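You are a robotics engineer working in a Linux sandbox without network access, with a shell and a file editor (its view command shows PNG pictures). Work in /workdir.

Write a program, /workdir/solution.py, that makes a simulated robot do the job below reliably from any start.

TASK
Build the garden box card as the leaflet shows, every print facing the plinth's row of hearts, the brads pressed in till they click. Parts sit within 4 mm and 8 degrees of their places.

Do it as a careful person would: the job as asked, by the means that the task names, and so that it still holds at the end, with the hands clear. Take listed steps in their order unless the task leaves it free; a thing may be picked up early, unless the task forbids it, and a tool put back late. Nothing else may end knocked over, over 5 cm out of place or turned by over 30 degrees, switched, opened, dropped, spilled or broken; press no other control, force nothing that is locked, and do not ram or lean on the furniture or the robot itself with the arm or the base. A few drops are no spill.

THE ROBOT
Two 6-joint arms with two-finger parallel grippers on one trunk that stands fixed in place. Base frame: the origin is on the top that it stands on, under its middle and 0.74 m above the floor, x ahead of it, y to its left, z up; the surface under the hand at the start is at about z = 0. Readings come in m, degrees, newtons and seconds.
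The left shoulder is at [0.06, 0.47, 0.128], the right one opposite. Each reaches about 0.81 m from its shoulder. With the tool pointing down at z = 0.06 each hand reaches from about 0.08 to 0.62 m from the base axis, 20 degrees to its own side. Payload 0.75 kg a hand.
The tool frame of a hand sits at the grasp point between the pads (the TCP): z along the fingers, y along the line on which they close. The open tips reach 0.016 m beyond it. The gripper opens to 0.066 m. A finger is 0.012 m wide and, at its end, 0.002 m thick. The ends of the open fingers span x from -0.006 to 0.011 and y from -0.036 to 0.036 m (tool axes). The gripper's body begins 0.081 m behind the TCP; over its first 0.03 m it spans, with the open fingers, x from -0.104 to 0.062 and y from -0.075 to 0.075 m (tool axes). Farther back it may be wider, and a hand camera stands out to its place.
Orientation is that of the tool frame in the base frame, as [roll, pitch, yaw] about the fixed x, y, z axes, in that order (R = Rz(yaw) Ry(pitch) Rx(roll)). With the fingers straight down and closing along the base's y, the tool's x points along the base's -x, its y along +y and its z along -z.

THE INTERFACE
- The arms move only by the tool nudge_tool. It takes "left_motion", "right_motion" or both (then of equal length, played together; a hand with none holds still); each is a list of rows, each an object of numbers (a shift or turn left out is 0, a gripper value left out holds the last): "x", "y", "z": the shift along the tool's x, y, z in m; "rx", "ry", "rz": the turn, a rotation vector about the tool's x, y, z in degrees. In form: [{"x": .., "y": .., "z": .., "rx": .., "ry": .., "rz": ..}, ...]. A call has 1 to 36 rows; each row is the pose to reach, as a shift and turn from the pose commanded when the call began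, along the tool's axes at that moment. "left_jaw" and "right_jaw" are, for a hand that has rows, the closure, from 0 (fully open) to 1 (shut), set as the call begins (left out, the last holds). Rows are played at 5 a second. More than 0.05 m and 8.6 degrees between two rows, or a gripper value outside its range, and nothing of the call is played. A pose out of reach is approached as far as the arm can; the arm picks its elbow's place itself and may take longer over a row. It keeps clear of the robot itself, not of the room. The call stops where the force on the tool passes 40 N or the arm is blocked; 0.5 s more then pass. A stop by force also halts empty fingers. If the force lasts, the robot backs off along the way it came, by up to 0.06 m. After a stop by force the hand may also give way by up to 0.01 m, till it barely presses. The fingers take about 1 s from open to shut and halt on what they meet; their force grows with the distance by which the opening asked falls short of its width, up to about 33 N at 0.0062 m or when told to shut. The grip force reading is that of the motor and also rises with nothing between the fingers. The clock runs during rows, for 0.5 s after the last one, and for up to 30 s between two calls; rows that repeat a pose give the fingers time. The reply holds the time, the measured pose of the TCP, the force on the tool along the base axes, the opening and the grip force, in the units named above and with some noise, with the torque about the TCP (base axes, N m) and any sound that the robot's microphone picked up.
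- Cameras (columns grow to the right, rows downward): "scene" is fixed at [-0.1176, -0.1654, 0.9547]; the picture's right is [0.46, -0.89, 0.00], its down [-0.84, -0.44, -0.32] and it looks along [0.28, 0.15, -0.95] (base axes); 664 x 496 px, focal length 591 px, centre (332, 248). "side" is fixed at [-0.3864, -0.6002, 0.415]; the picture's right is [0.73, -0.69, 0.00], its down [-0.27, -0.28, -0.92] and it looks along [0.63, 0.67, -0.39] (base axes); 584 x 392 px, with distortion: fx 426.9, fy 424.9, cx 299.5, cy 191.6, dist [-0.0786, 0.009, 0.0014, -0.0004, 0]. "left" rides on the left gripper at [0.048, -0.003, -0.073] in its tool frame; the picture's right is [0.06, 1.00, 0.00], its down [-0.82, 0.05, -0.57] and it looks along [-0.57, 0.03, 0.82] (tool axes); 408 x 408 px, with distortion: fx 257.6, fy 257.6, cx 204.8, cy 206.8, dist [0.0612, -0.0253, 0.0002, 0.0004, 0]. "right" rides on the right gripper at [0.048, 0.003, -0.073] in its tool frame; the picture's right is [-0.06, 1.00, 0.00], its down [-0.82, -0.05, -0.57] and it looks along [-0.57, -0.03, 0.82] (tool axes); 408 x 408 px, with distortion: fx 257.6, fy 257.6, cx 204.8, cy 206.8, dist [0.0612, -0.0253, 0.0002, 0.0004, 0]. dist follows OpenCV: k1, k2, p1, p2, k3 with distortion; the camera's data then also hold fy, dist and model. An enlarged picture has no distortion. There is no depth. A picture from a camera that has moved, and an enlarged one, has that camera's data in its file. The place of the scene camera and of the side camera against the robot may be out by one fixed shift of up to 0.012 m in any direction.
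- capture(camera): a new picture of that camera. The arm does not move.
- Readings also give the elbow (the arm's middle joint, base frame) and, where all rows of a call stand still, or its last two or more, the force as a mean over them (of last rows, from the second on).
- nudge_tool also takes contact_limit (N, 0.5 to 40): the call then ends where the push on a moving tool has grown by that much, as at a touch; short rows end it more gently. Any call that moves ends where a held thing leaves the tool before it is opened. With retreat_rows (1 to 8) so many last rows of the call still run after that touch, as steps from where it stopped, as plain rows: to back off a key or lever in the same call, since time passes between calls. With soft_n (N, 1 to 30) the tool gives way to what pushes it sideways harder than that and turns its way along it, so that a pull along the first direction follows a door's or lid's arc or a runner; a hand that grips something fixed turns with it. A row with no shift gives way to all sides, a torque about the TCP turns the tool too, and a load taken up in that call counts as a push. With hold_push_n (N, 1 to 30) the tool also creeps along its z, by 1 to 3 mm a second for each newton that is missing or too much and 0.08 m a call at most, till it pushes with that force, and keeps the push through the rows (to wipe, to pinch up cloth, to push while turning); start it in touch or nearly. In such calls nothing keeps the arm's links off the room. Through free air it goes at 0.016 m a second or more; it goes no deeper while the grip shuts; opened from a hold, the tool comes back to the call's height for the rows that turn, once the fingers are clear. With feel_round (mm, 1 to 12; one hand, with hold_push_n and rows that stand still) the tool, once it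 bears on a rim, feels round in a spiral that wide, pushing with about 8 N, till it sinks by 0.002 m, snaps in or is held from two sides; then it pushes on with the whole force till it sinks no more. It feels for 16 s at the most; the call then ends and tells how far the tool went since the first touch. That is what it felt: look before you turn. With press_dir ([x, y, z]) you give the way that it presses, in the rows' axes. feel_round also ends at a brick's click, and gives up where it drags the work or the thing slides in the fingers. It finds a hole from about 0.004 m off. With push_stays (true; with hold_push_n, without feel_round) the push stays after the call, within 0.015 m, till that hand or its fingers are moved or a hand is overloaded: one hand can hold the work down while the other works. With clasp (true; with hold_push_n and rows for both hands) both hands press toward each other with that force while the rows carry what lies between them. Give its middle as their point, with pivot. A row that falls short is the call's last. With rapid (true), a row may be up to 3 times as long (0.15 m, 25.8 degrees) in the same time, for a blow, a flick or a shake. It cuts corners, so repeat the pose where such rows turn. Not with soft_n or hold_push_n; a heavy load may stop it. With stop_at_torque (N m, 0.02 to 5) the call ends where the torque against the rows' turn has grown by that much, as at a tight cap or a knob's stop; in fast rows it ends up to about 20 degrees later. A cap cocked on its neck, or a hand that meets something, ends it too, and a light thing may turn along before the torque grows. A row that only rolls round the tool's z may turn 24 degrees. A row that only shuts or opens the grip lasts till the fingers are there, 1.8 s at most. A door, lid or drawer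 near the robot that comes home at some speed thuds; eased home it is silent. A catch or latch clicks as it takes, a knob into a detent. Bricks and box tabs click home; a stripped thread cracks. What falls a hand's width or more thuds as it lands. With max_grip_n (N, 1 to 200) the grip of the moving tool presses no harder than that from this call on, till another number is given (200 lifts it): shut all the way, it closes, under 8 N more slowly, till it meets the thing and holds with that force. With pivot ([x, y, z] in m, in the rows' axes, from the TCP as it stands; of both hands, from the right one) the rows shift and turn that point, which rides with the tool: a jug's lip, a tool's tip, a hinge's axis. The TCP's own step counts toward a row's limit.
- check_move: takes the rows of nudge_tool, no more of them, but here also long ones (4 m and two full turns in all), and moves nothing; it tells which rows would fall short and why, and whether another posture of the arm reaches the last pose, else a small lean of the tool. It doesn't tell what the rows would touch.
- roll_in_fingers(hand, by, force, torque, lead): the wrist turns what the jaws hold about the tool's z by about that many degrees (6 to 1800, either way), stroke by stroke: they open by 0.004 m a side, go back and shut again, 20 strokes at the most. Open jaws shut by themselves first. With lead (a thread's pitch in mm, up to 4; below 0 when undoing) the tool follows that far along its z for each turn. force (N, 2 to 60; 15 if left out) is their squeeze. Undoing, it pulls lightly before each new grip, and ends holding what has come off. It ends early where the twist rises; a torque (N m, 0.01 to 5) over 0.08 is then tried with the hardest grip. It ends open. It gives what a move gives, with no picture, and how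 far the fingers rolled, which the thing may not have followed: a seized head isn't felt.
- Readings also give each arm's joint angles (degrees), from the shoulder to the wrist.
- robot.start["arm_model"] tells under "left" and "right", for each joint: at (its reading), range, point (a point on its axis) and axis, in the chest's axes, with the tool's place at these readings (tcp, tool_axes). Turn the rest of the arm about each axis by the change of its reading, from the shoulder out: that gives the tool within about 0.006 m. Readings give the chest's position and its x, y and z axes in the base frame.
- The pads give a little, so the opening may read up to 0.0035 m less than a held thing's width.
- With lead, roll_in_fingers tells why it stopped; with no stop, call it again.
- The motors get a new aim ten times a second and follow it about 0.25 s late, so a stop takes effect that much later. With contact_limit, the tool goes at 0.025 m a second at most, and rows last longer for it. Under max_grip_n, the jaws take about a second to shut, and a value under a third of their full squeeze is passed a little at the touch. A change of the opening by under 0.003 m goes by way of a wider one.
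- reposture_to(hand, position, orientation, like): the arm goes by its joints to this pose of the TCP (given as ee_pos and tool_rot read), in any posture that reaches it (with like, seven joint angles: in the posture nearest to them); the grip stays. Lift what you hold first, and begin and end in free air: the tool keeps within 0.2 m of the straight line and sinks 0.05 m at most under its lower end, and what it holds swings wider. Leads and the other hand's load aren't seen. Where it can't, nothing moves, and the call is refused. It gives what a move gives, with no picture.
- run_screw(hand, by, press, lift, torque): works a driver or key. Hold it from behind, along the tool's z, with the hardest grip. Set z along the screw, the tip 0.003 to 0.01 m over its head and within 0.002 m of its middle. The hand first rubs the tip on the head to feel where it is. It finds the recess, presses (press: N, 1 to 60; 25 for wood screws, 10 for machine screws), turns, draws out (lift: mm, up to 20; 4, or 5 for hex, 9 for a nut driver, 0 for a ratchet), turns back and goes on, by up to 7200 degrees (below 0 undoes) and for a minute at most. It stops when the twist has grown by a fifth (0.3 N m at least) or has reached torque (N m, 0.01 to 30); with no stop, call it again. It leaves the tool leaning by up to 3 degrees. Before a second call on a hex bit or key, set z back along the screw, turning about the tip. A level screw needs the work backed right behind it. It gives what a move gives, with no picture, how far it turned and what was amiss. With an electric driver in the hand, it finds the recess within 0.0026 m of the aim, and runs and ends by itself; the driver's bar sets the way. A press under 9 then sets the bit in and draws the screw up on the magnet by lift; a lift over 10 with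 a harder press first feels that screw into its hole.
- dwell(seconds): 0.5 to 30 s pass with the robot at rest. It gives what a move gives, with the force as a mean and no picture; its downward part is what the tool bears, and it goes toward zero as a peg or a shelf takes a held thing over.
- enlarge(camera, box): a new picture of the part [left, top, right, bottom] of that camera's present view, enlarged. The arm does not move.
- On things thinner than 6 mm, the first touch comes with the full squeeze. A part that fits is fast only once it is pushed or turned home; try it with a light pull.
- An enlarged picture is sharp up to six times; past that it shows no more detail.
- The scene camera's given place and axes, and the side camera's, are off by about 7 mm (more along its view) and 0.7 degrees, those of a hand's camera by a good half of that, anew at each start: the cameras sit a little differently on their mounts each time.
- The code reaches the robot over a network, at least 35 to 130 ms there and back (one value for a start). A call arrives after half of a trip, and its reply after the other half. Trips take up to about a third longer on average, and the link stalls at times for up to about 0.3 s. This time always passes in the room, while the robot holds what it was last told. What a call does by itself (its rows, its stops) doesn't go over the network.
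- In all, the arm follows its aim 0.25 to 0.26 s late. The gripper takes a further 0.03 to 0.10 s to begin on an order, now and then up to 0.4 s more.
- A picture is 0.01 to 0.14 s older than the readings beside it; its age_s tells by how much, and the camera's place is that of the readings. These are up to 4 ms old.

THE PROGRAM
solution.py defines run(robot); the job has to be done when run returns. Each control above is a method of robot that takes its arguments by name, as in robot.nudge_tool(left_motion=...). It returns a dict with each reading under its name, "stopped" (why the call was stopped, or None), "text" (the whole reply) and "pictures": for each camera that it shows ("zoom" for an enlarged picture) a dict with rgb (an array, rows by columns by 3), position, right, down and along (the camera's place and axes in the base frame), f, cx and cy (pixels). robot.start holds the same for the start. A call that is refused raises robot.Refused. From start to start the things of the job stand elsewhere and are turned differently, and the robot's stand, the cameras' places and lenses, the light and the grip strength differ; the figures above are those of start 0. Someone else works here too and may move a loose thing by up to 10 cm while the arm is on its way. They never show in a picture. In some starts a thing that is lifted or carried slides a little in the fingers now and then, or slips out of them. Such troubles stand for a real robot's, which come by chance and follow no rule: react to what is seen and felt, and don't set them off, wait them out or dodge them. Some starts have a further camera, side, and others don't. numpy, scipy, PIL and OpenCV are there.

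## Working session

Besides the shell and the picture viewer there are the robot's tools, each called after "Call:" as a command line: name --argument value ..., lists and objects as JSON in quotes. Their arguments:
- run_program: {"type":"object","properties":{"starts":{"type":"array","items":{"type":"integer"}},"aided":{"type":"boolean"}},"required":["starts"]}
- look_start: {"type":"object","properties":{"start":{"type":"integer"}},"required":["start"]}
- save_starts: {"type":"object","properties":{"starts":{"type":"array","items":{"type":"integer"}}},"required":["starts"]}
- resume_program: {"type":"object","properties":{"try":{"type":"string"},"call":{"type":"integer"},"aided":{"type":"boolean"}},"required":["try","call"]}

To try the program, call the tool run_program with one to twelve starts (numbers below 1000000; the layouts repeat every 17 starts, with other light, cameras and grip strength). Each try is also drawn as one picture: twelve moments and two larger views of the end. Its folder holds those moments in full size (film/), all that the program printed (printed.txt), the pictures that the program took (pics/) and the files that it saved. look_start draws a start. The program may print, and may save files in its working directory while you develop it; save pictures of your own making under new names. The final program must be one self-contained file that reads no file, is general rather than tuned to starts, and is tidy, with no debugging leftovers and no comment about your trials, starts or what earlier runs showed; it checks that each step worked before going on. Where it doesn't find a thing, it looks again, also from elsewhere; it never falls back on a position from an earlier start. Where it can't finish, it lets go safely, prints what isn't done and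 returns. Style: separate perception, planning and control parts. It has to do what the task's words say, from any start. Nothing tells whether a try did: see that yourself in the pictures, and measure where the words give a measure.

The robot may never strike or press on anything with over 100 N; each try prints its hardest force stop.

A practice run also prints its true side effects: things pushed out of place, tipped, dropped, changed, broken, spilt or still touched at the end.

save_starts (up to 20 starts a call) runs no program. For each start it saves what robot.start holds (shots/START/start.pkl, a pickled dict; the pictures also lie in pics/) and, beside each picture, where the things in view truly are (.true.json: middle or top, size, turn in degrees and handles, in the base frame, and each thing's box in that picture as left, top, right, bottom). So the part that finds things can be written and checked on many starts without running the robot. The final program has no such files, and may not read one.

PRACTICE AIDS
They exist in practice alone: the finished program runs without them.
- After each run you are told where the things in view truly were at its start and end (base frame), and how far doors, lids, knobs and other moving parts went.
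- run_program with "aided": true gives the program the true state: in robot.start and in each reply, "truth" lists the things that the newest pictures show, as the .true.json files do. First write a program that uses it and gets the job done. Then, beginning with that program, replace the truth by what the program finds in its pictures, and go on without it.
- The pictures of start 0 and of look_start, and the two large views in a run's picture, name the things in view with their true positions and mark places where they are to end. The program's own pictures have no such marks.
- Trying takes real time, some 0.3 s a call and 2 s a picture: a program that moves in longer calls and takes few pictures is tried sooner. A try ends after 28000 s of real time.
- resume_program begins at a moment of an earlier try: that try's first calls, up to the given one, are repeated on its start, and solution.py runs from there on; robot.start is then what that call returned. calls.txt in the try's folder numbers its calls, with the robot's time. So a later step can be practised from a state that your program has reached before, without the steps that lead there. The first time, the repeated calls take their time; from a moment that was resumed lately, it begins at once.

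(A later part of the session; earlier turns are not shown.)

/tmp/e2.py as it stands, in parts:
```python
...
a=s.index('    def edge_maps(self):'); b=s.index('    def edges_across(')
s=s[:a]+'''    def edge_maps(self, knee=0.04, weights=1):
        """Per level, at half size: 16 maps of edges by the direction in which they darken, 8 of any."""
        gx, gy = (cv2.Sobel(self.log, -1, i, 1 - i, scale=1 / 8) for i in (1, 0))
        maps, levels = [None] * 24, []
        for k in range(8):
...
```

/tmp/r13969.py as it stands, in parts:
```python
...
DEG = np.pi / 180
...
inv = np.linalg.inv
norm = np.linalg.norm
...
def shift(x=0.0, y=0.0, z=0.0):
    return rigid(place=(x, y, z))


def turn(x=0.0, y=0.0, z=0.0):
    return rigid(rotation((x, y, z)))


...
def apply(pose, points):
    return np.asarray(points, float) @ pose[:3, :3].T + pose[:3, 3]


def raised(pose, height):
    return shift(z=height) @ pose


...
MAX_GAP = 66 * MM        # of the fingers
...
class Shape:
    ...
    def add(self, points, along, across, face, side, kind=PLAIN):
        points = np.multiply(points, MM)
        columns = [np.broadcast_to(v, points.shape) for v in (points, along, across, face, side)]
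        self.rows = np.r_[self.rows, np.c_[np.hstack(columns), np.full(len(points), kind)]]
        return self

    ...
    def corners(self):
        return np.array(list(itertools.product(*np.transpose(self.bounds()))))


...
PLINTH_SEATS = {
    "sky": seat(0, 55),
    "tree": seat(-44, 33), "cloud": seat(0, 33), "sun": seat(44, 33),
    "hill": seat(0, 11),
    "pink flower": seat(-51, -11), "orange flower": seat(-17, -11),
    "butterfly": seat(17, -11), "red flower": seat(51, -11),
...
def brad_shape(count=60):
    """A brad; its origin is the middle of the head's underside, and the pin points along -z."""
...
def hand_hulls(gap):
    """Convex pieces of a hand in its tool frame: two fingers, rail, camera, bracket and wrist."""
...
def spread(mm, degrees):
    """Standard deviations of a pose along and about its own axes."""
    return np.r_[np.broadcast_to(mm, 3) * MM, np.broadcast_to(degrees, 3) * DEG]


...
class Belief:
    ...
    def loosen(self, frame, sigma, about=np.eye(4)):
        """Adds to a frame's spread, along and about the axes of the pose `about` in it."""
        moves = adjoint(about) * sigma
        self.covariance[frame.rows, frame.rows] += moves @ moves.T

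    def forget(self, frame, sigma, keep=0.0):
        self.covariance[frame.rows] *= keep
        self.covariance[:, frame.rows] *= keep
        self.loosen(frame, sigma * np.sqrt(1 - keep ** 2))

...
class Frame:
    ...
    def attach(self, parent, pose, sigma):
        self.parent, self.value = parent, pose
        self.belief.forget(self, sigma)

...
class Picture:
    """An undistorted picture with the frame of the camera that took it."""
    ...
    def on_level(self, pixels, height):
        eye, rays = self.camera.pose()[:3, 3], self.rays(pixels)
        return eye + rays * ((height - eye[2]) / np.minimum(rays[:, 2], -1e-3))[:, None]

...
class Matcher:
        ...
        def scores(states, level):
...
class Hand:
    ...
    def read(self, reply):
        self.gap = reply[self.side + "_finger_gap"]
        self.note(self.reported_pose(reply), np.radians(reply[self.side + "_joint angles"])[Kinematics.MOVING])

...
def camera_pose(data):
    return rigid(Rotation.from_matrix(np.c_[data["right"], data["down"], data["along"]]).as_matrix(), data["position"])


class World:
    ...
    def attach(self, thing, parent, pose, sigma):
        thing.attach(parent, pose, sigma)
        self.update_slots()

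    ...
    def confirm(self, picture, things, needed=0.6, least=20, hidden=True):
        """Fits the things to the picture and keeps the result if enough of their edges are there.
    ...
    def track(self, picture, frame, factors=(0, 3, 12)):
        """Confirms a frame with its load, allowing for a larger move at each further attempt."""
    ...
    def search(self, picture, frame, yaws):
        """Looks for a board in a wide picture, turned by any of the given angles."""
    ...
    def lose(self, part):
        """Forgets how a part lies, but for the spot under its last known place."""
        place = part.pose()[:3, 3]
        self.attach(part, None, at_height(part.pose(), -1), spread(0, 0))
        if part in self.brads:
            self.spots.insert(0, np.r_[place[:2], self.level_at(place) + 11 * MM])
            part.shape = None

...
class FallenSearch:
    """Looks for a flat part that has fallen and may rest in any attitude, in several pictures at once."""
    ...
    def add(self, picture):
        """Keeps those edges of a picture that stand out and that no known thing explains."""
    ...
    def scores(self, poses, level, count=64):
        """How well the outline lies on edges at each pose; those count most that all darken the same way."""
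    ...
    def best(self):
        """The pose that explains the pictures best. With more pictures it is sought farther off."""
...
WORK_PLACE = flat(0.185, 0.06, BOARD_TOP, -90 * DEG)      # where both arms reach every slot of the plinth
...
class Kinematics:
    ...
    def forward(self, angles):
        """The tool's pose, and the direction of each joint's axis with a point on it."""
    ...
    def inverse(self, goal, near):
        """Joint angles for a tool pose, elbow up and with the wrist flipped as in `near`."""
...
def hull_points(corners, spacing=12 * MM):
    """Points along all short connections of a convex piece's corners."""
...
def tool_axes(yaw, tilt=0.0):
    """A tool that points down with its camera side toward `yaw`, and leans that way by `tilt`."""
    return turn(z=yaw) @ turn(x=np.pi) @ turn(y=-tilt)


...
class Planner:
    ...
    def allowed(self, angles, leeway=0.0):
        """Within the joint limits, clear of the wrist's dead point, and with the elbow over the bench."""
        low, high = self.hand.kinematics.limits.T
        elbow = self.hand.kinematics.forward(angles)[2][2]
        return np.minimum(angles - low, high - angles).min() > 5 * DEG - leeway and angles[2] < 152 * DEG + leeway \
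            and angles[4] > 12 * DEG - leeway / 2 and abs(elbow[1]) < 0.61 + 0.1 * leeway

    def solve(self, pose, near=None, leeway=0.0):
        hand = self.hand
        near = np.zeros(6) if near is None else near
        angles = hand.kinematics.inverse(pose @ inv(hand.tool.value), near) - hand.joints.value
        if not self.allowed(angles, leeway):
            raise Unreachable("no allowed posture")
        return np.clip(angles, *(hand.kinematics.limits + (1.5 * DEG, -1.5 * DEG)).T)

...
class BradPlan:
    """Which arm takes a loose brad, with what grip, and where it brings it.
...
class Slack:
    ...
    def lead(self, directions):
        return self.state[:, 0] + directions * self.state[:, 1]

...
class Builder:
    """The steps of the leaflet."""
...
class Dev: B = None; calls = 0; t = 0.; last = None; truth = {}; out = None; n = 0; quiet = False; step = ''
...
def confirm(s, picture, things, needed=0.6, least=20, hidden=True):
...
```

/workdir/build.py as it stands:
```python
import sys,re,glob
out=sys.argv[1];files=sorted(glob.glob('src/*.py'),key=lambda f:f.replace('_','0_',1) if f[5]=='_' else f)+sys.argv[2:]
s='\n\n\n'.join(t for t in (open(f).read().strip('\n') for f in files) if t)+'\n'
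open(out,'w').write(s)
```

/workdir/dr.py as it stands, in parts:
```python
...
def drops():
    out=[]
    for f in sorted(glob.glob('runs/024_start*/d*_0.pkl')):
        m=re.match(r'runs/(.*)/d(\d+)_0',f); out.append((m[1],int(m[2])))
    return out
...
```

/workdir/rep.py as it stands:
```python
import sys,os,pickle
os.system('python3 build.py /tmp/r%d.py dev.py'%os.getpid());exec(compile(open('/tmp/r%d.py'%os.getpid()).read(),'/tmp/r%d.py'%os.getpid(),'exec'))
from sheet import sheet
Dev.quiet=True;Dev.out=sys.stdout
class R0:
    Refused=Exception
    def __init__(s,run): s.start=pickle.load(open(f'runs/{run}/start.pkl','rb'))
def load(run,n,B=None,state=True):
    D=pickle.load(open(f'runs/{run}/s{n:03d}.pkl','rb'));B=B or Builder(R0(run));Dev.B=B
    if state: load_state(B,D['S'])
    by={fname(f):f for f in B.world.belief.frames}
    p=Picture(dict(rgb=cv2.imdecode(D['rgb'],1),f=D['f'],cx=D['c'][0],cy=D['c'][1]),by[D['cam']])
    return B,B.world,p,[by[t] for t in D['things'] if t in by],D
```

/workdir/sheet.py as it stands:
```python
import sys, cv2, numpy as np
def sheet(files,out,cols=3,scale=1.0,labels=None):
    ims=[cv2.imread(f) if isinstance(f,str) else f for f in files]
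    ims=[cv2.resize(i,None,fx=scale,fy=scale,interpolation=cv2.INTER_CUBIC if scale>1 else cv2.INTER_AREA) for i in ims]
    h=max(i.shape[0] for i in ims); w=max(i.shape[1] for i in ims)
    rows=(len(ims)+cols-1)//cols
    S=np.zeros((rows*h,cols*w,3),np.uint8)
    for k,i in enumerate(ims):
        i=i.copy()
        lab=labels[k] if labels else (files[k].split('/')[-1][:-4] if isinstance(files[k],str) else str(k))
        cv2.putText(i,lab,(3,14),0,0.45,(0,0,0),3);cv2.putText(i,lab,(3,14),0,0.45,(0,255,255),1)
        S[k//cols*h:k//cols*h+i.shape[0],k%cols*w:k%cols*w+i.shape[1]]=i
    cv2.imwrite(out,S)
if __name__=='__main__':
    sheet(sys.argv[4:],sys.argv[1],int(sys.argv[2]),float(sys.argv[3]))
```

```bash
cd /workdir; cat > t36.py <<'EOF'
exec(open('rep.py').read())
B=Builder(R0('039_start5'));Dev.B=B;hand=B.world.hands['right'];K=hand.kinematics
S=pickle.load(open('/tmp/selfS.pkl','rb'));sh=K.points[1]
pts=np.vstack([hull_points(p) for p in hand_hulls(.031)])
Y=np.array([y for _,y,_ in S]);Q=np.array([q for q,_,_ in S])
def dist(q,a=.097,H=.069):
    P=apply(K.forward(q)[0],pts)-(sh[0],sh[1],0);return np.hypot(np.maximum(norm(P[:,:2],axis=1)-a,0),np.maximum(P[:,2]-H,0)).min()*1e3
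d=np.array([dist(q) for q in Q])
for q,x in zip(Q[(Y==1)&(d>19)],d[(Y==1)&(d>19)]): print(np.degrees(q).round(),round(x),B.arms['right'].plan.allowed(q))
print(np.histogram(d[Y==1],np.r_[0:31:3,200])[0],np.histogram(d[Y==0],np.r_[0:31:3,200])[0])
for q in([50,-18,141,-20,87,-27],[5,-15,145,8,70,22]): print(dist(np.radians(q)))
EOF
time python3 t36.py; sed -n 600,660p runs/034_start90/log.txt | cut -c1-170
```

```text
[135. -36. 148. -22. 107. -45.] 65 True
[ -90.  -59.  145.   17.  111. -115.] 81 True
[ 33. -15. 139.   3.  82. -83.] 20 True
[-16. -28. 156.  10.  54. -21.] 25 False
[136. -72. 148. -25. 108.  88.] 78 False
[  6. -20. 154.  12.  53.   1.] 21 False
[  29.   -9.  140.   11.   83. -173.] 19 False
[ 25.  -1. 135.   9.  98.  25.] 21 True
[112. -61. 144. -14. 114.  73.] 84 False
[14 17 18 17 21 14  4  2  1  0  4] [   0    0    1    3    7   15   33   37   40   33 1449]
32.2660297280433
22.281436564993093
 636   see 274 left -> roof OK roo145:0.90 bra90:0.92 bra80:0.86 rel [-0.5 0.0 -0.0 0.0 -0.0 -0.0] own [-0.5 0.0 -0.0 0.0 -0.0 -0.0] 0.3s
 636   offset roof [-0.5 -1.2 -0.1 0.2 -0.0 0.0]
 636   state plinth [181.8 58.9 17.7] -90.8 left [-2.   0.3  0.2  3.7  1.3  2.4] [-0.3 0.6 -0.5 -0.1 0.0 -0.0] right [ 0.7 -0.   0.1 -0.7 -1.4 -6. ] [0.2 -0.1 0.1 -0.0 0.
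 636 == brad 3 sim 1031 real 2046
 638 STOPPED stopped in row 19 (right hand): the arm was blocked (arm near the robot's body); the commanded pose is now the measured one
 638 BACKOFF right False []
 640   touch right err [-0.1 0.6 3.2] F [0.0, 0.3, -2.1] gap 0.0659
 643   spots [196.7 -431.4 11.0] all 1
 645   sight right [196.7 -431.4 11.0] {0: (0, 0.976), 44: (190, 0.93), 90: (130, 0.868), 180: (0, 0.84)}
 647   sight right [196.7 -431.4 11.0] {0: (0, 0.957), 44: (200, 0.921), 90: (260, 0.867), 180: (0, 0.841)}
 647   see 275 right -> brad 3 OK bra88:0.98 rel [0.2 0.7 -1.1 0.6 -0.0 5.8] own [0.2 0.7 -0.7 0.6 -0.0 5.8] 0.4s
 647   bradplan right grip [ 0.57 -0.   -0.82] [ 0. -1.  0.] at [195.4 -428.8 7.3] axis [-0.   -0.01  1.  ] hole -45 spin 119 0.8s
 648 SHORT right hand out of reach, approached as far as the arm can: row 15 (row 15: the arm would meet the robot's body; short by 0.009 m and 0.0 degrees)
 648 BACKOFF right False []
 650   touch right err [0.4 1.4 0.9] F [0.2, -0.7, -2.2] gap 0.0309
 653   spots [196.8 -431.6 11.0] all 1
 655   sight right [196.8 -431.6 11.0] {0: (0, 0.975), 44: (80, 0.932), 90: (140, 0.874), 180: (0, 0.839)}
 657   sight right [196.8 -431.6 11.0] {0: (0, 0.956), 44: (200, 0.92), 90: (260, 0.864), 180: (0, 0.84)}
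 657   see 276 right -> brad 3 OK bra88:0.98 rel [0.1 0.7 -1.1 0.7 0.0 -2.6] own [0.2 0.7 -0.7 0.8 0.1 -2.6] 0.4s
 657   bradplan right grip [ 0.57 -0.   -0.82] [ 0. -1.  0.] at [195.5 -428.7 7.3] axis [-0.   -0.01  1.  ] hole -45 spin 119 1.2s
 659 SHORT right hand out of reach, approached as far as the arm can: row 3 (row 3: the arm would meet the robot's body; short by 0.004 m and 0.0 degrees)
 659 BACKOFF right False []
 661   touch right err [-1.0 1.2 -0.7] F [0.3, -0.7, -1.6] gap 0.0309
 664   spots [196.8 -431.6 11.0] all 1
 666   sight right [196.8 -431.6 11.0] {0: (0, 0.975), 44: (80, 0.931), 90: (140, 0.87), 180: (0, 0.839)}
 668   sight right [196.8 -431.6 11.0] {0: (0, 0.957), 44: (310, 0.922), 90: (260, 0.868), 180: (0, 0.842)}
 668   see 277 right -> brad 3 OK bra88:0.98 rel [0.1 0.6 -1.0 0.8 0.0 3.9] own [0.2 0.6 -0.6 0.8 0.0 3.9] 0.5s
 668   bradplan right grip [ 0.57 -0.   -0.82] [ 0. -1.  0.] at [195.7 -428.6 7.4] axis [-0.01 -0.01  1.  ] hole -45 spin 119 1.6s
 669 SHORT right hand out of reach, approached as far as the arm can: row 15 (row 15: the arm would meet the robot's body; short by 0.009 m and 0.0 degrees)
 669 BACKOFF right False []
 671   touch right err [-0.2 1.1 -1.0] F [1.1, -0.4, -2.3] gap 0.0309
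 674   spots [196.8 -431.6 11.0] all 1
 676   sight right [196.8 -431.6 11.0] {0: (0, 0.973), 44: (80, 0.928), 90: (140, 0.87), 180: (0, 0.834)}
 678   sight right [196.8 -431.6 11.0] {0: (0, 0.953), 44: (200, 0.917), 90: (250, 0.862), 180: (0, 0.835)}
 678   see 278 right -> brad 3 OK bra88:0.98 rel [0.1 0.5 -0.8 0.7 -0.1 -2.7] own [0.1 0.5 -0.5 0.7 -0.1 -2.7] 0.5s
 678   bradplan right grip [ 0.34 -0.   -0.94] [ 0. -1.  0.] at [195.6 -428.8 7.5] axis [ 0. -0.  1.] hole -45 spin 140 1.5s
 681   see 279 right -> brad 3 OK bra60:0.87 rel [0.2 1.5 -0.9 -0.2 0.7 -0.0] own [0.2 1.5 -0.5 -0.2 0.7 -0.0] 0.4s
 683   see 280 right -> brad 3 OK bra60:0.92 rel [-0.1 0.0 -0.1 -0.5 -0.2 -0.0] own [-0.0 0.0 -0.0 -0.5 -0.1 0.0] 1.1s
 684   settle right 1 [0.7 -0.3 -2.9] -> [-0.2 0.4 0.2]
 685   settle right 0 [0.1 0.3 -0.7] -> [0.1 0.3 -0.7]
 687   gap right [0.0] [16.0] 33.1
 688   touch right err [-0.5 0.1 -0.6] F [0.1, -0.6, -2.8] gap 0.016
 691   see 281 left -> plinth OK pli33:1.00 ban88:0.94 mea94:0.78 hil47:0.85 sky107:0.91 lef166:0.82 rig98:0.95 red112:0.88 but143:0.96 ora110:0.94 sun51:0.90 clo8:0.75 r
 691   see 282 left -> left wall OK lef166:0.83 rel [0.0 -0.0 -0.0 -0.2 0.0 -0.0] own [0.0 -0.0 0.0 -0.2 -0.0 -0.0] 0.2s
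 691   see 283 left -> right wall OK rig98:0.92 rel [0.0 -0.0 0.0 -0.9 -0.0 0.0] own [0.0 0.0 0.0 -0.9 -0.0 0.0] 0.1s
 691   see 284 left -> roof OK roo147:0.95 bra94:0.94 bra80:1.00 rel [-0.4 0.0 0.0 0.0 -0.0 -0.0] own [-0.4 0.0 -0.0 0.0 -0.0 -0.0] 0.3s
 695   see 285 right -> roof OK roo69:0.94 rel [-0.5 0.7 0.2 0.0 0.0 -0.0] own [-0.1 0.0 -0.0 0.0 -0.0 -0.0] 0.7s
 695   see 286 right -> brad 3 OK bra33:1.00 rel [-0.8 0.2 -1.0 -0.0 2.8 -0.0] own [-0.8 0.2 -1.0 -0.0 2.8 0.0] 0.1s
 696   touch right err [0.1 -0.6 -7.1] F [2.1, 7.1, 1.7] gap 0.016
 697   see 287 left -> roof OK roo75:0.63 bra35:0.49 bra46:0.43 rel [-0.2 0.1 -0.1 -0.0 0.0 -0.0] own [-0.3 0.1 -0.0 -0.0 0.0 -0.0] 0.7s
 697   see 288 left -> roof OK roo90:0.76 bra35:1.00 bra40:0.75 rel [-1.4 0.3 -0.0 -0.0 -0.0 -0.0] own [-1.4 0.3 -0.0 -0.0 -0.0 -0.0] 0.2s
 697   see 289 left -> brad 3 OK bra55:0.98 rel [-0.2 -0.0 2.1 0.0 -2.8 0.0] own [0.3 0.0 1.8 0.0 -2.7 0.0] 0.2s
 700   settle right 3 [-0.1 -2.0 -3.0] -> [0.4 -0.4 -1.1]
 701 SOUND heard: snap
 701   touch right err [0.2 0.7 -0.8] F [1.4, 6.2, 6.0] gap 0.016
 702   see 290 left -> roof OK roo78:0.78 bra23:1.00 bra22:0.86 rel [-0.4 -0.1 -0.0 -0.0 0.0 -0.0] own [-0.4 -0.1 -0.0 -0.0 0.0 -0.0] 0.6s
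 702   see 291 left -> brad 3 OK bra46:1.00 rel [-0.6 0.0 -1.3 0.0 -0.3 -0.0] own [-0.5 0.0 -1.2 0.0 -0.3 -0.0] 0.1s
 703   see 292 left -> plinth OK pli33:1.00 ban88:0.98 mea94:0.81 hil48:0.90 sky65:0.88 lef171:0.61 rig91:0.88 red112:0.89 but143:0.94 ora110:0.90 sun54:0.78 clo10:0.70 r
 703   see 293 left -> left wall OK lef171:0.92 rel [0.0 -0.0 -0.0 0.7 0.0 -0.0] own [0.0 -0.0 -0.0 0.7 -0.0 -0.0] 0.2s
 703   see 294 left -> right wall OK rig90:0.96 rel [0.0 -0.0 0.0 -1.9 -0.0 0.0] own [0.0 -0.0 0.0 -1.9 -0.0 0.0] 0.2s
 703   see 295 left -> roof OK roo105:0.95 bra46:1.00 bra17:1.00 bra21:0.62 rel [-2.1 0.0 -0.0 0.0 0.0 0.0] own [-2.1 0.0 -0.0 0.0 -0.0 0.0] 0.2s
real	0m0.731s
user	0m0.825s
sys	0m0.069s
```

```bash
cd /workdir; cat > t37.py <<'EOF'
exec(open('rep.py').read())
B,W,p,things,D=load('034_start90',275);hand=W.hands['right'];K=hand.kinematics;sh=K.points[1]
brad=W.brads[2];brad.shape=brad_shape();W.confirm(p,[brad],.7)
def dist(q,gap=.031,a=.097,H=.069):
    pts=np.vstack([hull_points(p) for p in hand_hulls(gap)])
    P=apply(K.forward(q)[0],pts)-(sh[0],sh[1],0);d=np.hypot(np.maximum(norm(P[:,:2],axis=1)-a,0),np.maximum(P[:,2]-H,0));k=d.argmin();return round(d[k]*1e3),(P[k]*1e3).round(),(pts[k]*1e3).round()
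P=BradPlan([a.plan for a in B.arms.values()],brad,[-.045],[]);pl=B.arms['right'].plan
for h in(0,.02,.03,.04,.06):
    q=pl.solve(raised(P.source@P.grip,h));print(h,np.degrees(q).round(),dist(q),dist(q,.066),dist(q+B.arms['right'].slack.lead(0)))
q=np.radians([50,-18,141,-20,87,-27]);print(K.forward(q)[0].round(3),dist(q),dist(q,.066))
EOF
time python3 t37.py
```

```text
   0   see 1 right -> brad 3 OK bra88:0.98 rel [0.1 0.7 -1.1 0.6 -0.1 5.9] own [0.2 0.7 -0.7 0.6 -0.0 5.9] 0.4s
   0   bradplan right grip [ 0.57 -0.   -0.82] [ 0. -1.  0.] at [195.4 -428.8 7.3] axis [-0.   -0.01  1.  ] hole -45 spin 119 0.7s
0 [ 36.   1. 142. -13.  72.  -9.] (25, array([114.,  44.,  16.]), array([ 8., 17., 17.])) (17, array([100.,  54.,  15.]), array([ 8., 34., 17.])) (28, array([114.,  52.,  28.]), array([11., 22.,  7.]))
0.02 [ 36.  -3. 140. -13.  76. -10.] (25, array([114.,  44.,  36.]), array([ 8., 17., 17.])) (17, array([100.,  54.,  35.]), array([ 8., 34., 17.])) (28, array([114.,  52.,  48.]), array([11., 22.,  7.]))
0.03 [ 36.  -5. 140. -12.  79. -11.] (25, array([114.,  44.,  46.]), array([ 8., 17., 17.])) (17, array([100.,  54.,  45.]), array([ 8., 34., 17.])) (28, array([114.,  52.,  58.]), array([11., 22.,  7.]))
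0.04 [ 36.  -6. 139. -12.  81. -11.] (25, array([114.,  44.,  56.]), array([ 8., 17., 17.])) (17, array([100.,  54.,  55.]), array([ 8., 34., 17.])) (28, array([113.,  52.,  68.]), array([11., 22.,  7.]))
0.06 [ 36.  -9. 137. -12.  86. -12.] (26, array([114.,  44.,  76.]), array([ 8., 17., 17.])) (18, array([100.,  54.,  75.]), array([ 8., 34., 17.])) (29, array([116.,  46.,  78.]), array([ 8., 17., 17.]))
[[-0.103 -0.994 -0.038  0.191]
 [-0.81   0.106 -0.577 -0.42 ]
 [ 0.577 -0.028 -0.816  0.105]
 [ 0.     0.     0.     1.   ]] (32, array([114.,  43.,  90.]), array([-2., 17., 17.])) (22, array([96., 45., 89.]), array([-2., 34., 17.]))
real	0m1.949s
user	0m2.259s
sys	0m0.093s
```

```bash
cd /workdir; cat > t36.py <<'EOF'
exec(open('rep.py').read())
from scipy.optimize import differential_evolution as de
B=Builder(R0('039_start5'));Dev.B=B;hand=B.world.hands['right'];K=hand.kinematics
S=pickle.load(open('/tmp/selfS.pkl','rb'));sh=K.points[1]
for gap in (float(sys.argv[1]),):
  pts=np.vstack([hull_points(p) for p in hand_hulls(gap)])
  Y=np.array([y for _,y,_ in S]);Q=np.array([q for q,_,_ in S]);P=np.array([apply(K.forward(q)[0],pts) for q in Q])-(sh[0],sh[1],0)
  R=norm(P[...,:2],axis=2);keep=(np.hypot(np.maximum(R-.1,0),np.maximum(P[...,2]-.075,0)).min(1)<.045);P,Y,Q=P[keep],Y[keep],Q[keep]
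  sel=np.argsort(np.hypot(np.maximum(norm(P[...,:2],axis=2)-.08,0),np.maximum(P[...,2]-.06,0)),axis=1)[:,:130];P=np.take_along_axis(P,sel[...,None],1).astype(np.float32)
  def box(x):
    a,b,yaw,H,m,cx,cy=x;c,s=np.cos(yaw),np.sin(yaw);X=P[...,0]-cx;Y_=P[...,1]-cy
    o=np.stack([abs(c*X+s*Y_)-a,abs(-s*X+c*Y_)-b,P[...,2]-H],-1);return (norm(np.maximum(o,0),axis=2)+np.minimum(o.max(2),0)).min(1)-m
  def cyl(x):
    a,H,m=x;o=np.stack([np.hypot(P[...,0],P[...,1])-a,P[...,2]-H],-1);return (norm(np.maximum(o,0),axis=2)+np.minimum(o.max(2),0)).min(1)-m
  def octa(x):
    a,H,m,yaw=x;o=np.stack([np.max([P[...,0]*np.cos(t)+P[...,1]*np.sin(t) for t in yaw+np.arange(-1,4)*np.pi/4],0)-a,P[...,2]-H],-1);return (norm(np.maximum(o,0),axis=2)+np.minimum(o.max(2),0)).min(1)-m
  for f,b in((box,[(.05,.16),(.05,.16),(0,1.57),(.02,.1),(0,.04),(-.001,.001),(-.001,.001)]),(cyl,[(.05,.16),(.02,.1),(0,.04)]),(octa,[(.05,.16),(.02,.1),(0,.04),(-.4,.4)])):
    def loss(x):
        d=f(x)*1e3*(1-2*Y);return np.minimum(np.logaddexp(0,-d/1.5),4).sum()
    r=de(loss,b,maxiter=35,popsize=8,seed=0,polish=False);d=f(r.x)*1e3
    print(gap,f.__name__,r.x.round(3),round(r.fun),'bad missed',np.sort(d[(Y==1)&(d>0)]).round(),'ok inside',np.sort(d[(Y==0)&(d<0)]).round())
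EOF
(python3 t36.py .066 & python3 t36.py .045; wait)
```

```text
0.045 box [ 0.081  0.051  0.13   0.062  0.024 -0.001  0.   ] 101 bad missed [ 0.  0.  0.  0.  1.  1.  2.  3.  3.  4.  4.  4.  4.  5.  6.  6.  7.  7.
  9.  9. 11. 12.] ok inside [-6. -5. -4. -4. -3. -3. -2. -2. -2. -1. -1. -1. -1. -1. -0.]
0.045 cyl [0.093 0.067 0.017] 91 bad missed [ 0.  0.  0.  1.  1.  1.  2.  2.  2.  2.  3.  3.  4.  4.  4.  5.  8.  8.
 13.] ok inside [-6. -5. -5. -5. -5. -4. -3. -2. -2. -2. -2. -2. -1. -1. -1. -0. -0.]
0.045 octa [0.086 0.064 0.02  0.181] 74 bad missed [ 0.  1.  2.  2.  3.  3.  3.  5.  5.  5.  5.  7.  8.  9. 16.] ok inside [-3. -3. -3. -2. -2. -2. -1. -1. -1. -1. -0. -0. -0.]
0.066 box [ 0.068  0.05   0.052  0.055  0.03   0.001 -0.   ] 157 bad missed [ 0.  1.  2.  2.  2.  2.  2.  2.  2.  3.  3.  3.  3.  5.  5.  5.  6.  8.
  8.  8.  9. 10. 10. 10. 11. 11. 12. 12. 13. 13. 18. 20.] ok inside [-12. -11.  -8.  -7.  -7.  -5.  -5.  -3.  -3.  -2.  -2.  -2.  -1.  -1.
  -1.  -1.  -1.  -1.  -1.  -1.  -1.  -1.  -0.  -0.  -0.  -0.  -0.]
0.066 cyl [0.069 0.047 0.04 ] 156 bad missed [ 0.  0.  2.  2.  2.  3.  3.  3.  3.  3.  3.  4.  4.  4.  4.  5.  6.  6.
  7.  9.  9. 10. 10. 10. 12. 12. 12. 21.] ok inside [-10.  -9.  -9.  -9.  -7.  -7.  -6.  -6.  -6.  -5.  -4.  -4.  -3.  -3.
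  -3.  -3.  -2.  -2.  -1.  -1.  -1.  -1.  -1.  -1.  -1.  -0.  -0.]
0.066 octa [0.065 0.047 0.04  0.166] 137 bad missed [ 0.  0.  0.  0.  1.  1.  1.  1.  1.  2.  2.  2.  2.  2.  2.  2.  2.  2.
  3.  3.  3.  5.  7.  8.  8.  9. 10. 10. 10. 10. 11. 12. 12. 21.] ok inside [-10.  -7.  -6.  -6.  -6.  -5.  -3.  -3.  -2.  -2.  -2.  -2.  -2.  -2.
  -1.  -1.  -1.  -1.  -1.  -1.  -1.  -0.  -0.  -0.]
```

Call:
save_starts --starts '[131]'

```text
shots/131: start.pkl, pics/000_scene.true.json, pics/000_right.true.json, pics/000_left.true.json, pics/000_side.true.json
```

```bash
cd /workdir; cat src/c_perception.py; cat runs/038_start131/pics/303_zoom.json; cat fs.py | head -40
```

```text
# ======================================================================================
# Perception
# ======================================================================================


def spread(mm, degrees):
    """Standard deviations of a pose along and about its own axes."""
    return np.r_[np.broadcast_to(mm, 3) * MM, np.broadcast_to(degrees, 3) * DEG]


def in_plane(normal, mm, degrees):
    """The spread of a thing that can slide in a plane and turn in it; the normal is in its own axes."""
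    return spread(mm * (1 - np.square(normal)), degrees * abs(normal))


class Belief:
    """The joint covariance of everything that is estimated; each frame owns six of its rows."""

    def __init__(self):
        self.frames = []
        self.covariance = np.zeros((0, 0))

    def enrol(self, frame, sigma):
        start = len(self.covariance)
        frame.rows = slice(start, start + 6)
        self.frames.append(frame)
        self.covariance = np.pad(self.covariance, (0, 6))
        self.loosen(frame, sigma)

    def loosen(self, frame, sigma, about=np.eye(4)):
        """Adds to a frame's spread, along and about the axes of the pose `about` in it."""
        moves = adjoint(about) * sigma
        self.covariance[frame.rows, frame.rows] += moves @ moves.T

    def forget(self, frame, sigma, keep=0.0):
        self.covariance[frame.rows] *= keep
        self.covariance[:, frame.rows] *= keep
        self.loosen(frame, sigma * np.sqrt(1 - keep ** 2))

    def root(self):
        values, vectors = np.linalg.eigh(self.covariance)
        return (vectors * np.sqrt(np.maximum(values, 0)))[:, values > 1e-13]

    def snapshot(self):
        return self.covariance.copy(), [frame.value.copy() for frame in self.frames]

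    def restore(self, snapshot):
        self.covariance = snapshot[0].copy()
        for frame, value in zip(self.frames, snapshot[1]):
            frame.value = value.copy()

    @contextmanager
    def tentatively(self):
        """Whatever is learnt within is forgotten again afterwards."""
        before = self.snapshot()
        try:
            yield
        finally:
            self.restore(before)

    def correct(self, change):
        for frame in self.frames:
            frame.correct(change[frame.rows])


class Frame:
    """A rigid thing whose pose in its parent (or in the base frame) is estimated."""

    def __init__(self, belief, name, parent, pose, sigma, shape=None):
        self.belief, self.name, self.parent, self.value, self.shape = belief, name, parent, pose, shape
        belief.enrol(self, sigma)

    def attach(self, parent, pose, sigma):
        self.parent, self.value = parent, pose
        self.belief.forget(self, sigma)

    def correct(self, change):
        if change.any():
            self.value = self.value @ twist_pose(change)

    def pose(self):
        return self.parent.pose() @ self.value if self.parent else self.value

    def sensitivity(self):
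        """How the frame moves in the base frame (a twist about its origin) with each estimate."""
        result = self.parent.sensitivity() if self.parent else np.zeros((6, len(self.belief.covariance)))
        result[:, self.rows] = adjoint(self.pose())
        return result


class Joints:
    """The end of an arm's chain; what is estimated is the error of each joint reading."""

    def __init__(self, belief, kinematics):
        self.belief, self.kinematics = belief, kinematics
        self.value = np.zeros(6)
        self.reading = None
        belief.enrol(self, np.array([1.8, 1.2, 1.2, 3.0, 2.0, 3.0]) * DEG)

    def correct(self, change):
        self.value = self.value + change

    def pose(self):
        return self.kinematics.forward(self.reading + self.value)[0]

    def sensitivity(self):
        _, axes, points = self.kinematics.forward(self.reading + self.value)
        result = np.zeros((6, len(self.belief.covariance)))
        result[:, self.rows] = np.c_[np.cross(points, axes), axes].T
        return result


class Picture:
    """An undistorted picture with the frame of the camera that took it."""

    LEVELS = (1.5, 3, 6)     # how many pixels an edge may be off in the maps of each level

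    def __init__(self, data, camera):
        self.rgb, self.camera = data["rgb"], camera
        self.focal, self.centre = data["f"], np.array([data["cx"], data["cy"]]) - 0.5
        self.size = np.array(self.rgb.shape[1::-1])
        self.log = np.log(cv2.GaussianBlur(self.rgb.astype(np.float32), (0, 0), 0.8) + 14)

    def project(self, points, pose=None):
        local = apply(inv(self.camera.pose() if pose is None else pose), points)
        return local[..., :2] / np.maximum(local[..., 2:], 1e-3) * self.focal + self.centre

    def rays(self, pixels):
        directions = np.c_[(np.atleast_2d(pixels) - self.centre) / self.focal, np.ones(len(np.atleast_2d(pixels)))]
        return unit(directions @ self.camera.pose()[:3, :3].T)

    def on_level(self, pixels, height):
        eye, rays = self.camera.pose()[:3, 3], self.rays(pixels)
        return eye + rays * ((height - eye[2]) / np.minimum(rays[:, 2], -1e-3))[:, None]

    def edge_maps(self, knee=0.04, weights=1):
        """Per level, at half size: 16 maps of edges by the direction in which they darken, 8 of any."""
        gx, gy = (cv2.Sobel(self.log, -1, i, 1 - i, scale=1 / 8) for i in (1, 0))
        maps, levels = [None] * 24, []
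        for k in range(8):
            c, s = np.cos(k * np.pi / 8), np.sin(k * np.pi / 8)
            across = c * gx + s * gy
            strength = np.maximum(norm(across, axis=2) - 1.5 * norm(c * gy - s * gx, axis=2) - 0.006, 0)
            strength = (weights * strength / (strength + knee)).astype(np.float32)
            darkens = across.sum(2) < 0
            maps[k], maps[k + 8], maps[k + 16] = strength * darkens, strength * ~darkens, strength
        maps = [cv2.GaussianBlur(m, (0, 0), 0.8) for m in maps]
        for reach in self.LEVELS:
            disc = cv2.getStructuringElement(cv2.MORPH_ELLIPSE, (2 * int(reach) + 1,) * 2)
            level = np.array([cv2.GaussianBlur(cv2.dilate(m, disc), (0, 0), reach / 2)[::2, ::2] for m in maps])
            level[:, [0, -1]] = level[:, :, [0, -1]] = 0.1
            levels.append(level)
        return levels

    @cached_property
    def maps(self):
        return self.edge_maps()

    def edges_across(self, pixels, normals, dark, reach):
        """Offsets and strengths of the colour steps on a short line across each expected edge."""
        offsets = np.arange(-reach, reach + 0.1, 0.5)
        line = pixels[:, None] + offsets[:, None] * normals[:, None]
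        sideways = (normals[:, ::-1] * (1, -1))[:, None]
        profile = sum(cv2.remap(self.log, (line + k * sideways).astype(np.float32), None, cv2.INTER_LINEAR,
                                borderMode=cv2.BORDER_REPLICATE) for k in (-1.5, -0.5, 0.5, 1.5)) / 4
        slope = gaussian_filter1d(profile, 1.0, axis=1, order=1, mode="nearest") * 2
        strength = norm(slope, axis=2) * ~(dark[:, None] & (slope.sum(2) > 0))
        before, here, after = strength[:, :-2], strength[:, 1:-1], strength[:, 2:]
        peak = (here > before) & (here >= after) & (here > 0.018)
        places = offsets[1:-1] + 0.25 * (after - before) / np.maximum(2 * here - before - after, 1e-6) * peak
        return places, peak * here / (here + 0.04)


class Edges:
    """The edge points of some things that a picture should show, and how they move in it."""

    def __init__(self, picture, things, screens, hulls, border=3):
        camera, camera_motion = picture.camera.pose(), picture.camera.sensitivity()
        eye = camera[:3, 3]
        parts = []
        for index, thing in enumerate(things):
            pose, rows = thing.pose(), thing.shape.rows
            points = apply(pose, rows[:, :3])
            tangents, across, face, side = (rows[:, k:k + 3] @ pose[:3, :3].T for k in (3, 6, 9, 12))
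            sight = unit(eye - points)
            pixels = picture.project(points, camera)
            facing = np.c_[(face * sight).sum(1), (side * sight).sum(1)]
            seen = np.select([rows[:, 15] == Shape.SMOOTH, rows[:, 15] == Shape.PRINTED],
                             [facing.prod(1) < 0, facing[:, 0] > 0.35], facing.max(1) > 0.02) \
                & (abs((tangents * sight).sum(1)) < 0.97) & (-sight @ camera[:3, 2] > 0.2) \
                & ((pixels > border) & (pixels < picture.size - 1 - border)).all(1)
            for screen, screen_pose in screens:
                seen[seen] = ~self.behind(screen, screen_pose, eye, points[seen], screen is thing)
            for mask, distance in hulls:
                column, row = np.clip(pixels, 0, picture.size - 1).astype(int).T
                seen &= ~(mask[row, column] & (norm(eye - points, axis=1) > distance))
            points, pixels = points[seen], pixels[seen]
            normals = unit(picture.project(points + 1e-4 * tangents[seen], camera) - pixels)[:, ::-1] * (1, -1)
            outward = picture.project(points + 1e-4 * across[seen], camera) - pixels
            normals[(normals * outward).sum(1) < 0] *= -1
            depth = (points - eye) @ camera[:3, 2]
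            slopes = (picture.focal * camera[:3, :2].T - (pixels - picture.centre)[..., None] * camera[:3, 2]) \
                / depth[:, None, None]
            motion = np.concatenate([slopes, np.cross(points[:, None], slopes)], 2) \
                @ (thing.sensitivity() - camera_motion)
            parts.append((pixels, normals, rows[seen, 15] == Shape.DARK, motion, np.full(len(points), index)))
        self.pixels, self.normals, self.dark, self.motion, self.owner = (np.concatenate(p) for p in zip(*parts))

    @staticmethod
    def behind(screen, pose, eye, points, own):
        """Which points the flat outline of `screen` hides from the eye."""
        into = inv(pose)
        eye, points = apply(into, eye), apply(into, points)
        crossing = eye[2] * points[:, 2] < 0
        spots = eye[:2] + (points[:, :2] - eye[:2]) * (eye[2] / (eye[2] - points[:, 2] + 1e-12))[:, None]
        outline = screen.shape.outline
        near = crossing & ((spots > outline.min(0) - 2 * MM) & (spots < outline.max(0) + 2 * MM)).all(1)
        near &= abs(points[:, 2]) > 2 * MM if own else abs(points[:, 2]) > 0.3 * MM
        contour = (outline / MM).astype(np.float32)
        near[near] = [cv2.pointPolygonTest(contour, (x, y), True) > -1.5 for x, y in spots[near] / MM]
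        return near


class Matcher:
    """Updates the belief by laying the edge models of things on a picture."""

    def __init__(self, belief):
        self.belief = belief
        self.random = np.random.default_rng(0)

    def surroundings(self, picture, hands):
        screens = [(f, f.pose()) for f in self.belief.frames
                   if getattr(f, "shape", None) and f.shape.outline is not None]
        camera = picture.camera.pose()
        hulls = []
        for hand in hands:
            for corners in hand.hulls()[:2 if picture.camera is hand.camera else None]:
                corners = corners[(corners - camera[:3, 3]) @ camera[:3, 2] > 0.01]
                if len(corners) > 2:
                    mask = np.zeros(picture.size[::-1], np.uint8)
                    hull = cv2.convexHull(picture.project(corners, camera).astype(np.int32))
                    cv2.polylines(cv2.fillConvexPoly(mask, hull, 1), [hull], True, 1, 8)
                    hulls.append((mask > 0, norm(corners - camera[:3, 3], axis=1).min()))
        return screens, hulls

    def scan(self, picture, edges, root, effort=1.0):
        """Tries many likely states and returns the one that puts most edges on edges, with its score."""
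        pick = self.random.permutation(len(edges.pixels))[:220]
        motion = edges.motion[pick] @ root
        variances, modes = np.linalg.eigh(np.tensordot(motion, motion, ((0, 1), (0, 1))) / len(pick))
        sizes = np.sqrt(abs(variances[::-1][:7]))
        modes = modes.T[::-1][:max(1, (sizes > 0.7).sum())]
        sizes = sizes[:len(modes)]
        motion = (motion @ modes.T / 2).astype(np.float32)
        pixels = (edges.pixels[pick] / 2 + 0.5).astype(np.float32)
        bins = np.round(np.arctan2(*edges.normals[pick].T[::-1]) * 8 / np.pi).astype(int) % 16
        bins = np.where(edges.dark[pick], bins, 16 + bins % 8)

        def scores(states, level):
            maps = picture.maps[level]
            totals = []
            for chunk in np.array_split(states.astype(np.float32), len(states) // 2000 + 1):
                u, v = (np.clip(pixels[:, k] + chunk @ motion[:, k].T, 0, maps.shape[2 - k] - 1).astype(np.int32)
                        for k in (0, 1))
                totals.append(maps[bins, v, u].mean(1))
            return np.concatenate(totals) - 0.006 * np.square(states).sum(1)

        count = int(effort * np.clip(12 * np.prod(np.maximum(sizes / 5, 1)), 600, 24000))
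        states = self.random.normal(size=(count, len(modes))) * 1.25
        states[0] = 0
        for level, keep, step in ((2, 60, 5), (2, 40, 3), (1, 25, 2), (1, 12, 1.5), (0, 6, 1), (0, 3, 0.6)):
            best = states[np.argsort(-scores(states, level))[:keep]]
            jitter = self.random.normal(size=(keep, int(effort * 900 / keep), len(modes)))
            states = np.r_[best, (best[:, None] + jitter * np.minimum(step / sizes, 0.5)).reshape(-1, len(modes))]
        final = scores(states, 0)
        return modes.T @ states[final.argmax()], final.max()

    def match(self, picture, things, hands):
        """Fits the things; returns for each the number of points in view and the share that matched."""
        belief = self.belief
        start, root = belief.snapshot(), belief.root()
        state = np.zeros(root.shape[1])
        screens, hulls = self.surroundings(picture, hands)
        for window in (None, None, 2.5, 1.5, 1.2):
            edges = Edges(picture, things, screens, hulls)
            if len(edges.pixels) < 12:
                belief.restore(start)
                return [(0, 0.0)] * len(things)
            if window is None:
                reach = 0.25 if state.any() else 1.0
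                state = state + reach * self.scan(picture, edges, root * reach)[0]
            else:
                places, strengths = picture.edges_across(edges.pixels, edges.normals, edges.dark, 7)
                motion = (edges.normals[..., None] * edges.motion).sum(1) @ root
                base, each = motion @ state, np.arange(len(motion))
                for _ in range(5):
                    errors = places - (motion @ state - base)[:, None]
                    fitness = strengths * np.exp(-0.5 * np.square(errors / window))
                    choice = fitness.argmax(1)
                    weights = fitness[each, choice] / 1.2 ** 2
                    information = np.eye(len(state)) + motion.T @ (motion * weights[:, None])
                    state = np.linalg.solve(information, motion.T @ (weights * (places[each, choice] + base)))
            belief.restore(start)
            belief.correct(root @ state)
            screens, hulls = self.surroundings(picture, hands)
        belief.covariance = root @ np.linalg.solve(information, root.T)
        hit = ((abs(errors) < 1.3) & (strengths > 0.4)).any(1)
        return [(int(own.sum()), float(hit[own].mean()) if own.any() else 0.0)
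                for own in (edges.owner == index for index in range(len(things)))]

    def sweep(self, picture, board, things, hands, yaws):
        """Rates turned copies of a board's pose; returns the best poses, the best one first."""
        start, root = self.belief.snapshot(), self.belief.root()
        rated = []
        for yaw in yaws:
            board.value = board.value @ turn(z=yaw)
            edges = Edges(picture, things, *self.surroundings(picture, hands))
            if len(edges.pixels) >= 40:
                state, score = self.scan(picture, edges, root, 0.4)
                self.belief.correct(root @ state)
                rated.append((score, board.value))
            self.belief.restore(start)
        return [pose for _, pose in sorted(rated, key=lambda item: -item[0])]
{"position": [0.1271, -0.1985, 0.2636], "right": [0.0573, 0.9983, 0.0158], "down": [0.7779, -0.0545, 0.6259], "along": [0.6257, -0.0236, -0.7797], "f": 264.6, "cx": 204.9, "cy": 206.7, "age_s": 0.038}exec(open('dr.py').read())
sel=[int(a) for a in sys.argv[1:]]
for i,(run,n) in enumerate(drops()):
    if sel and i not in sel: continue
    Dev.out=open('/dev/null','w');f='/tmp/fallen%d.pkl'%i;B=None;F=None
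    if not os.path.exists(f):
        for k in (0,2,3,4):
            B,W,p,part,D=dload(run,n,k,B)
            if F is None: part.value=D['was'];F=FallenSearch(W,part);W.lose(part)
            for b in W.boards: W.track(p,b,(0,))
            F.add(p)
        W.attach(part,None,F.best(),spread(2,3));W.confirm(p,[part],.3);pr=shows_print(W,p,part)
        if pr!=(part.pose()[:3,2]@(p.camera.pose()-part.pose())[:3,3]>0): W.turn_over(part)
        pickle.dump(part.pose(),open(f,'wb'))
    B,W,p,part,D=dload(run,n,4,B);W.attach(part,None,pickle.load(open(f,'rb')),spread(1,1))
    for a in B.arms.values():
        a.hand.joints.reading=a.plan.solve(shift(0.24, 0.27 * a.hand.sign, 0.27) @ tool_axes(100 * DEG * a.hand.sign, 10 * DEG));a.hand.gap=MAX_GAP
    Dev.out=sys.stdout;Dev.calls=i
    try:
        if part is W.roof:
            if part.pose()[2,2]<0: W.turn_over(part)
            print(i,'roof',gs(roof_grip(B.arms['right'].plan)[1]));continue
        side,pinch=fallen_pinch([a.plan for a in B.arms.values()],part,[]);arm=B.arms[side]
        for _ in range(3):
            W.attach(part,arm.hand.tool,inv(pinch.grip),spread(1,1));arm.hand.gap=pinch.width
            if pinch.plan: break
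            H=HandOver(arm.plan,arm.other.plan,part);arm.hand.gap=MAX_GAP;arm=arm.other;pinch=H.pinch
    except Trouble as e: print(i,'   FAILED',e)
```

```bash
cd /workdir; cat dr.py; cat dr.sh; python3 - <<'EOF'
import json,glob
for f in sorted(glob.glob('runs/038_start131/pics/*.json')):
    n=int(f.split('/')[-1][:3])
    if n>=292:
        d=json.load(open(f))
        if d['f']<300 or d['position'][2]>.4: print(n,d['position'],d['along'],d['f'])
for t in json.load(open('shots/131/pics/000_scene.true.json'))[:30] if isinstance(json.load(open('shots/131/pics/000_scene.true.json')),list) else [json.load(open('shots/131/pics/000_scene.true.json'))]: print(str(t)[:130])
EOF
```

```text
exec(open('rep.py').read())
import glob,re
def drops():
    out=[]
    for f in sorted(glob.glob('runs/024_start*/d*_0.pkl')):
        m=re.match(r'runs/(.*)/d(\d+)_0',f); out.append((m[1],int(m[2])))
    return out
def dload(run,n,k,B=None,state=True):
    D=pickle.load(open(f'runs/{run}/d{n}_{k}.pkl','rb'));B=B or Builder(R0(run));Dev.B=B
    if state: load_state(B,D['S'])
    by={fname(f):f for f in B.world.belief.frames}
    p=Picture(dict(rgb=cv2.imdecode(D['rgb'],1),f=D['f'],cx=D['c'][0],cy=D['c'][1]),by[D['cam']])
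    return B,B.world,p,by[D['part']],D
grep -E "settle|offset|RESULT" runs/$1/log.txt | awk '/settle/{s=$0; sub(/.*-> \[/,"",s); split(s,a," "); printf "%s n%s [%s %s %s]",$1,$4,a[1],a[2],a[3]; next} /offset/{o=$0; sub(/.*\[/,"",o); split(o,a," "); t=a[1]" "a[2]" "a[3]; if(t!=last) printf " | %s",t; last=t; next} {print " ",$3}'
300 [-0.1428, -0.193, 0.9747] [0.346, 0.1539, -0.9255] 1560.9
301 [-0.3898, -0.641, 0.4778] [0.6254, 0.6857, -0.3724] 1327.2
303 [0.1271, -0.1985, 0.2636] [0.6257, -0.0236, -0.7797] 264.6
306 [0.1705, -0.2827, 0.2661] [0.4264, 0.4704, -0.7727] 264.6
327 [0.2594, -0.3052, 0.266] [-0.0762, 0.6337, -0.7698] 264.6
348 [0.1013, -0.1617, 0.2427] [0.553, 0.1654, -0.8166] 264.6
370 [0.1507, -0.0886, 0.2388] [0.5399, -0.1832, -0.8215] 264.6
392 [0.2621, -0.0659, 0.2473] [-0.3705, -0.384, -0.8458] 264.6
{'time_s': 0.0, 'things': [{'name': 'slotted plinth', 'centre': [0.207, 0.023, 0.009], 'size': [0.164, 0.136, 0.018], 'yaw': 39.0,
```

```bash
cd /workdir; cat > f131.py <<'EOF'
exec(open('dr.py').read())
import json
def case131():
    class R: Refused=Exception; start=pickle.load(open('shots/131/start.pkl','rb'))
    B=Builder(R);Dev.B=B;W=B.world
    T={t['name']:t for t in json.load(open('shots/131/pics/000_scene.true.json'))['things']}
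    p=Picture(R.start['pictures']['scene'],W.fixed_cameras['scene'])
    for th in (*W.racks.values(),W.easel):
        W.belief.loosen(th,spread((15,15,0),0));W.search(p,th,np.arange(-8,9,8)*DEG)
    W.plinth.value=WORK_PLACE.copy();W.belief.forget(W.plinth,spread((4,4,.3),(.05,.05,2)))
    for n in list(PLINTH_SEATS)[:6]: W.attach(W.cards[n],W.plinth,PLINTH_SEATS[n],W.STANDING)
    part=W.cards['orange flower']
    def parked():
        for a in B.arms.values():
            a.hand.joints.reading=a.plan.solve(shift(0.24, 0.27 * a.hand.sign, 0.27) @ tool_axes(100 * DEG * a.hand.sign, 10 * DEG));a.hand.gap=MAX_GAP
    def pics():
        for n,cam in((300,'scene'),(301,'side'),(303,'right'),(306,'right'),(327,'right'),(348,'left'),(370,'left'),(392,'left')):
            d=json.load(open(f'runs/038_start131/pics/{n}_zoom.json'));d['rgb']=cv2.imread(f'runs/038_start131/pics/{n}_zoom.png')[...,::-1].copy();parked()
            if cam in W.hands:
                h=W.hands[cam];h.joints.reading=h.kinematics.inverse(camera_pose(d)@inv(h.mount),np.zeros(6));c=h.camera
            else: c=W.fixed_cameras[cam]
            p=Picture(d,c)
            for b in W.boards: W.track(p,b,(0,))
            yield p
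    return B,W,part,pics()
if __name__=='__main__':
    Dev.out=open('/dev/null','w')
    B,W,part,pics=case131();W.attach(part,None,shift(.25,-.222,.1)@turn(x=np.pi/2)@shift(*-part.shape.corners().mean(0)),spread(0,0))
    F=FallenSearch(W,part);W.lose(part)
    for k,p in enumerate(pics):
        F.add(p)
        if k==0: print(p.on_level(p.size/2,.01))
        if k>=3:
            t=time.time();b=F.best();m=b@shift(*F.middle);print(k,m[:3,3].round(3),m[:3,2].round(2),F.scores(m[None],0),round(time.time()-t))
            pl=F.place;F.place=np.array([.259,-.311,0]);g=F.guesses;F.guesses=lambda c,r:g(c,.012);b=F.best();del F.guesses;F.place=pl;m=b@shift(*F.middle);print('   near truth',m[:3,3].round(3),m[:3,2].round(2),F.scores(m[None],0))
        if k==4: break
EOF
time python3 f131.py
```

```text
[[ 0.22308126 -0.19959578  0.01      ]]
3 [ 0.257 -0.311  0.021] [ 0.01 -0.    1.  ] [1.1207316] 8
   near truth [ 0.257 -0.311  0.021] [ 0.    0.01 -1.  ] [1.1191783]
4 [ 0.33  -0.145 -0.007] [-0.9  -0.01 -0.44] [1.5221982] 11
   near truth [ 0.257 -0.311  0.022] [ 0.   -0.01 -1.  ] [1.2072895]
real	0m43.896s
user	1m20.195s
sys	0m1.809s
```

```bash
cd /workdir; cat ed.py; grep -n "def leaflet_shape" -A14 src/b_models.py; grep -n "def corners\|def bounds" -A6 src/b_models.py; ls /tmp/fallen*.pkl | wc -l; python3 - <<'EOF'
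exec(open('dr.py').read())
print(len(drops()))
EOF
```

```text
import glob
def sub(f,a,b,n=1):
    f=glob.glob('/workdir/src/'+f+'_*.py')[0] if '.' not in f else f
    s=open(f).read(); assert a in s,(f,a); open(f,'w').write(s.replace(a,b) if n==0 else s.replace(a,b,n))
241:def leaflet_shape():
242-    return board(420, 298, 4, 5)
243-
244-
245-def finger_section(gap, back):
246-    """A finger `back` mm behind its tip: its two limits in the tool's x, and its inner and outer y."""
247-    half, widening = gap / MM / 2, np.minimum(back, 62)
248-    flare = 0.0022 * widening ** 2
249-    return (8.1 + 0.18 * widening + flare, -1.8 - 0.28 * widening - flare,
250-            half + 0.073 * back, half + np.minimum(1.2 + 0.425 * back + 0.002 * back ** 2, 27))
251-
252-
253-def finger_corners(gap, sign, back):
254-    near, far, inner, outer = finger_section(gap, back)
255-    return np.array([(x, sign * y, TIP / MM - back)
77:    def bounds(self):
78-        return np.r_[self.outline.min(0), self.heights[0]], np.r_[self.outline.max(0), self.heights[1]]
79-
80:    def corners(self):
81-        return np.array(list(itertools.product(*np.transpose(self.bounds()))))
82-
83-
84-class Card(Shape):
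85-    """A card, 2 mm thick. Its origin is the middle of the line above its tab; z leaves the print."""
86-
28
28
```

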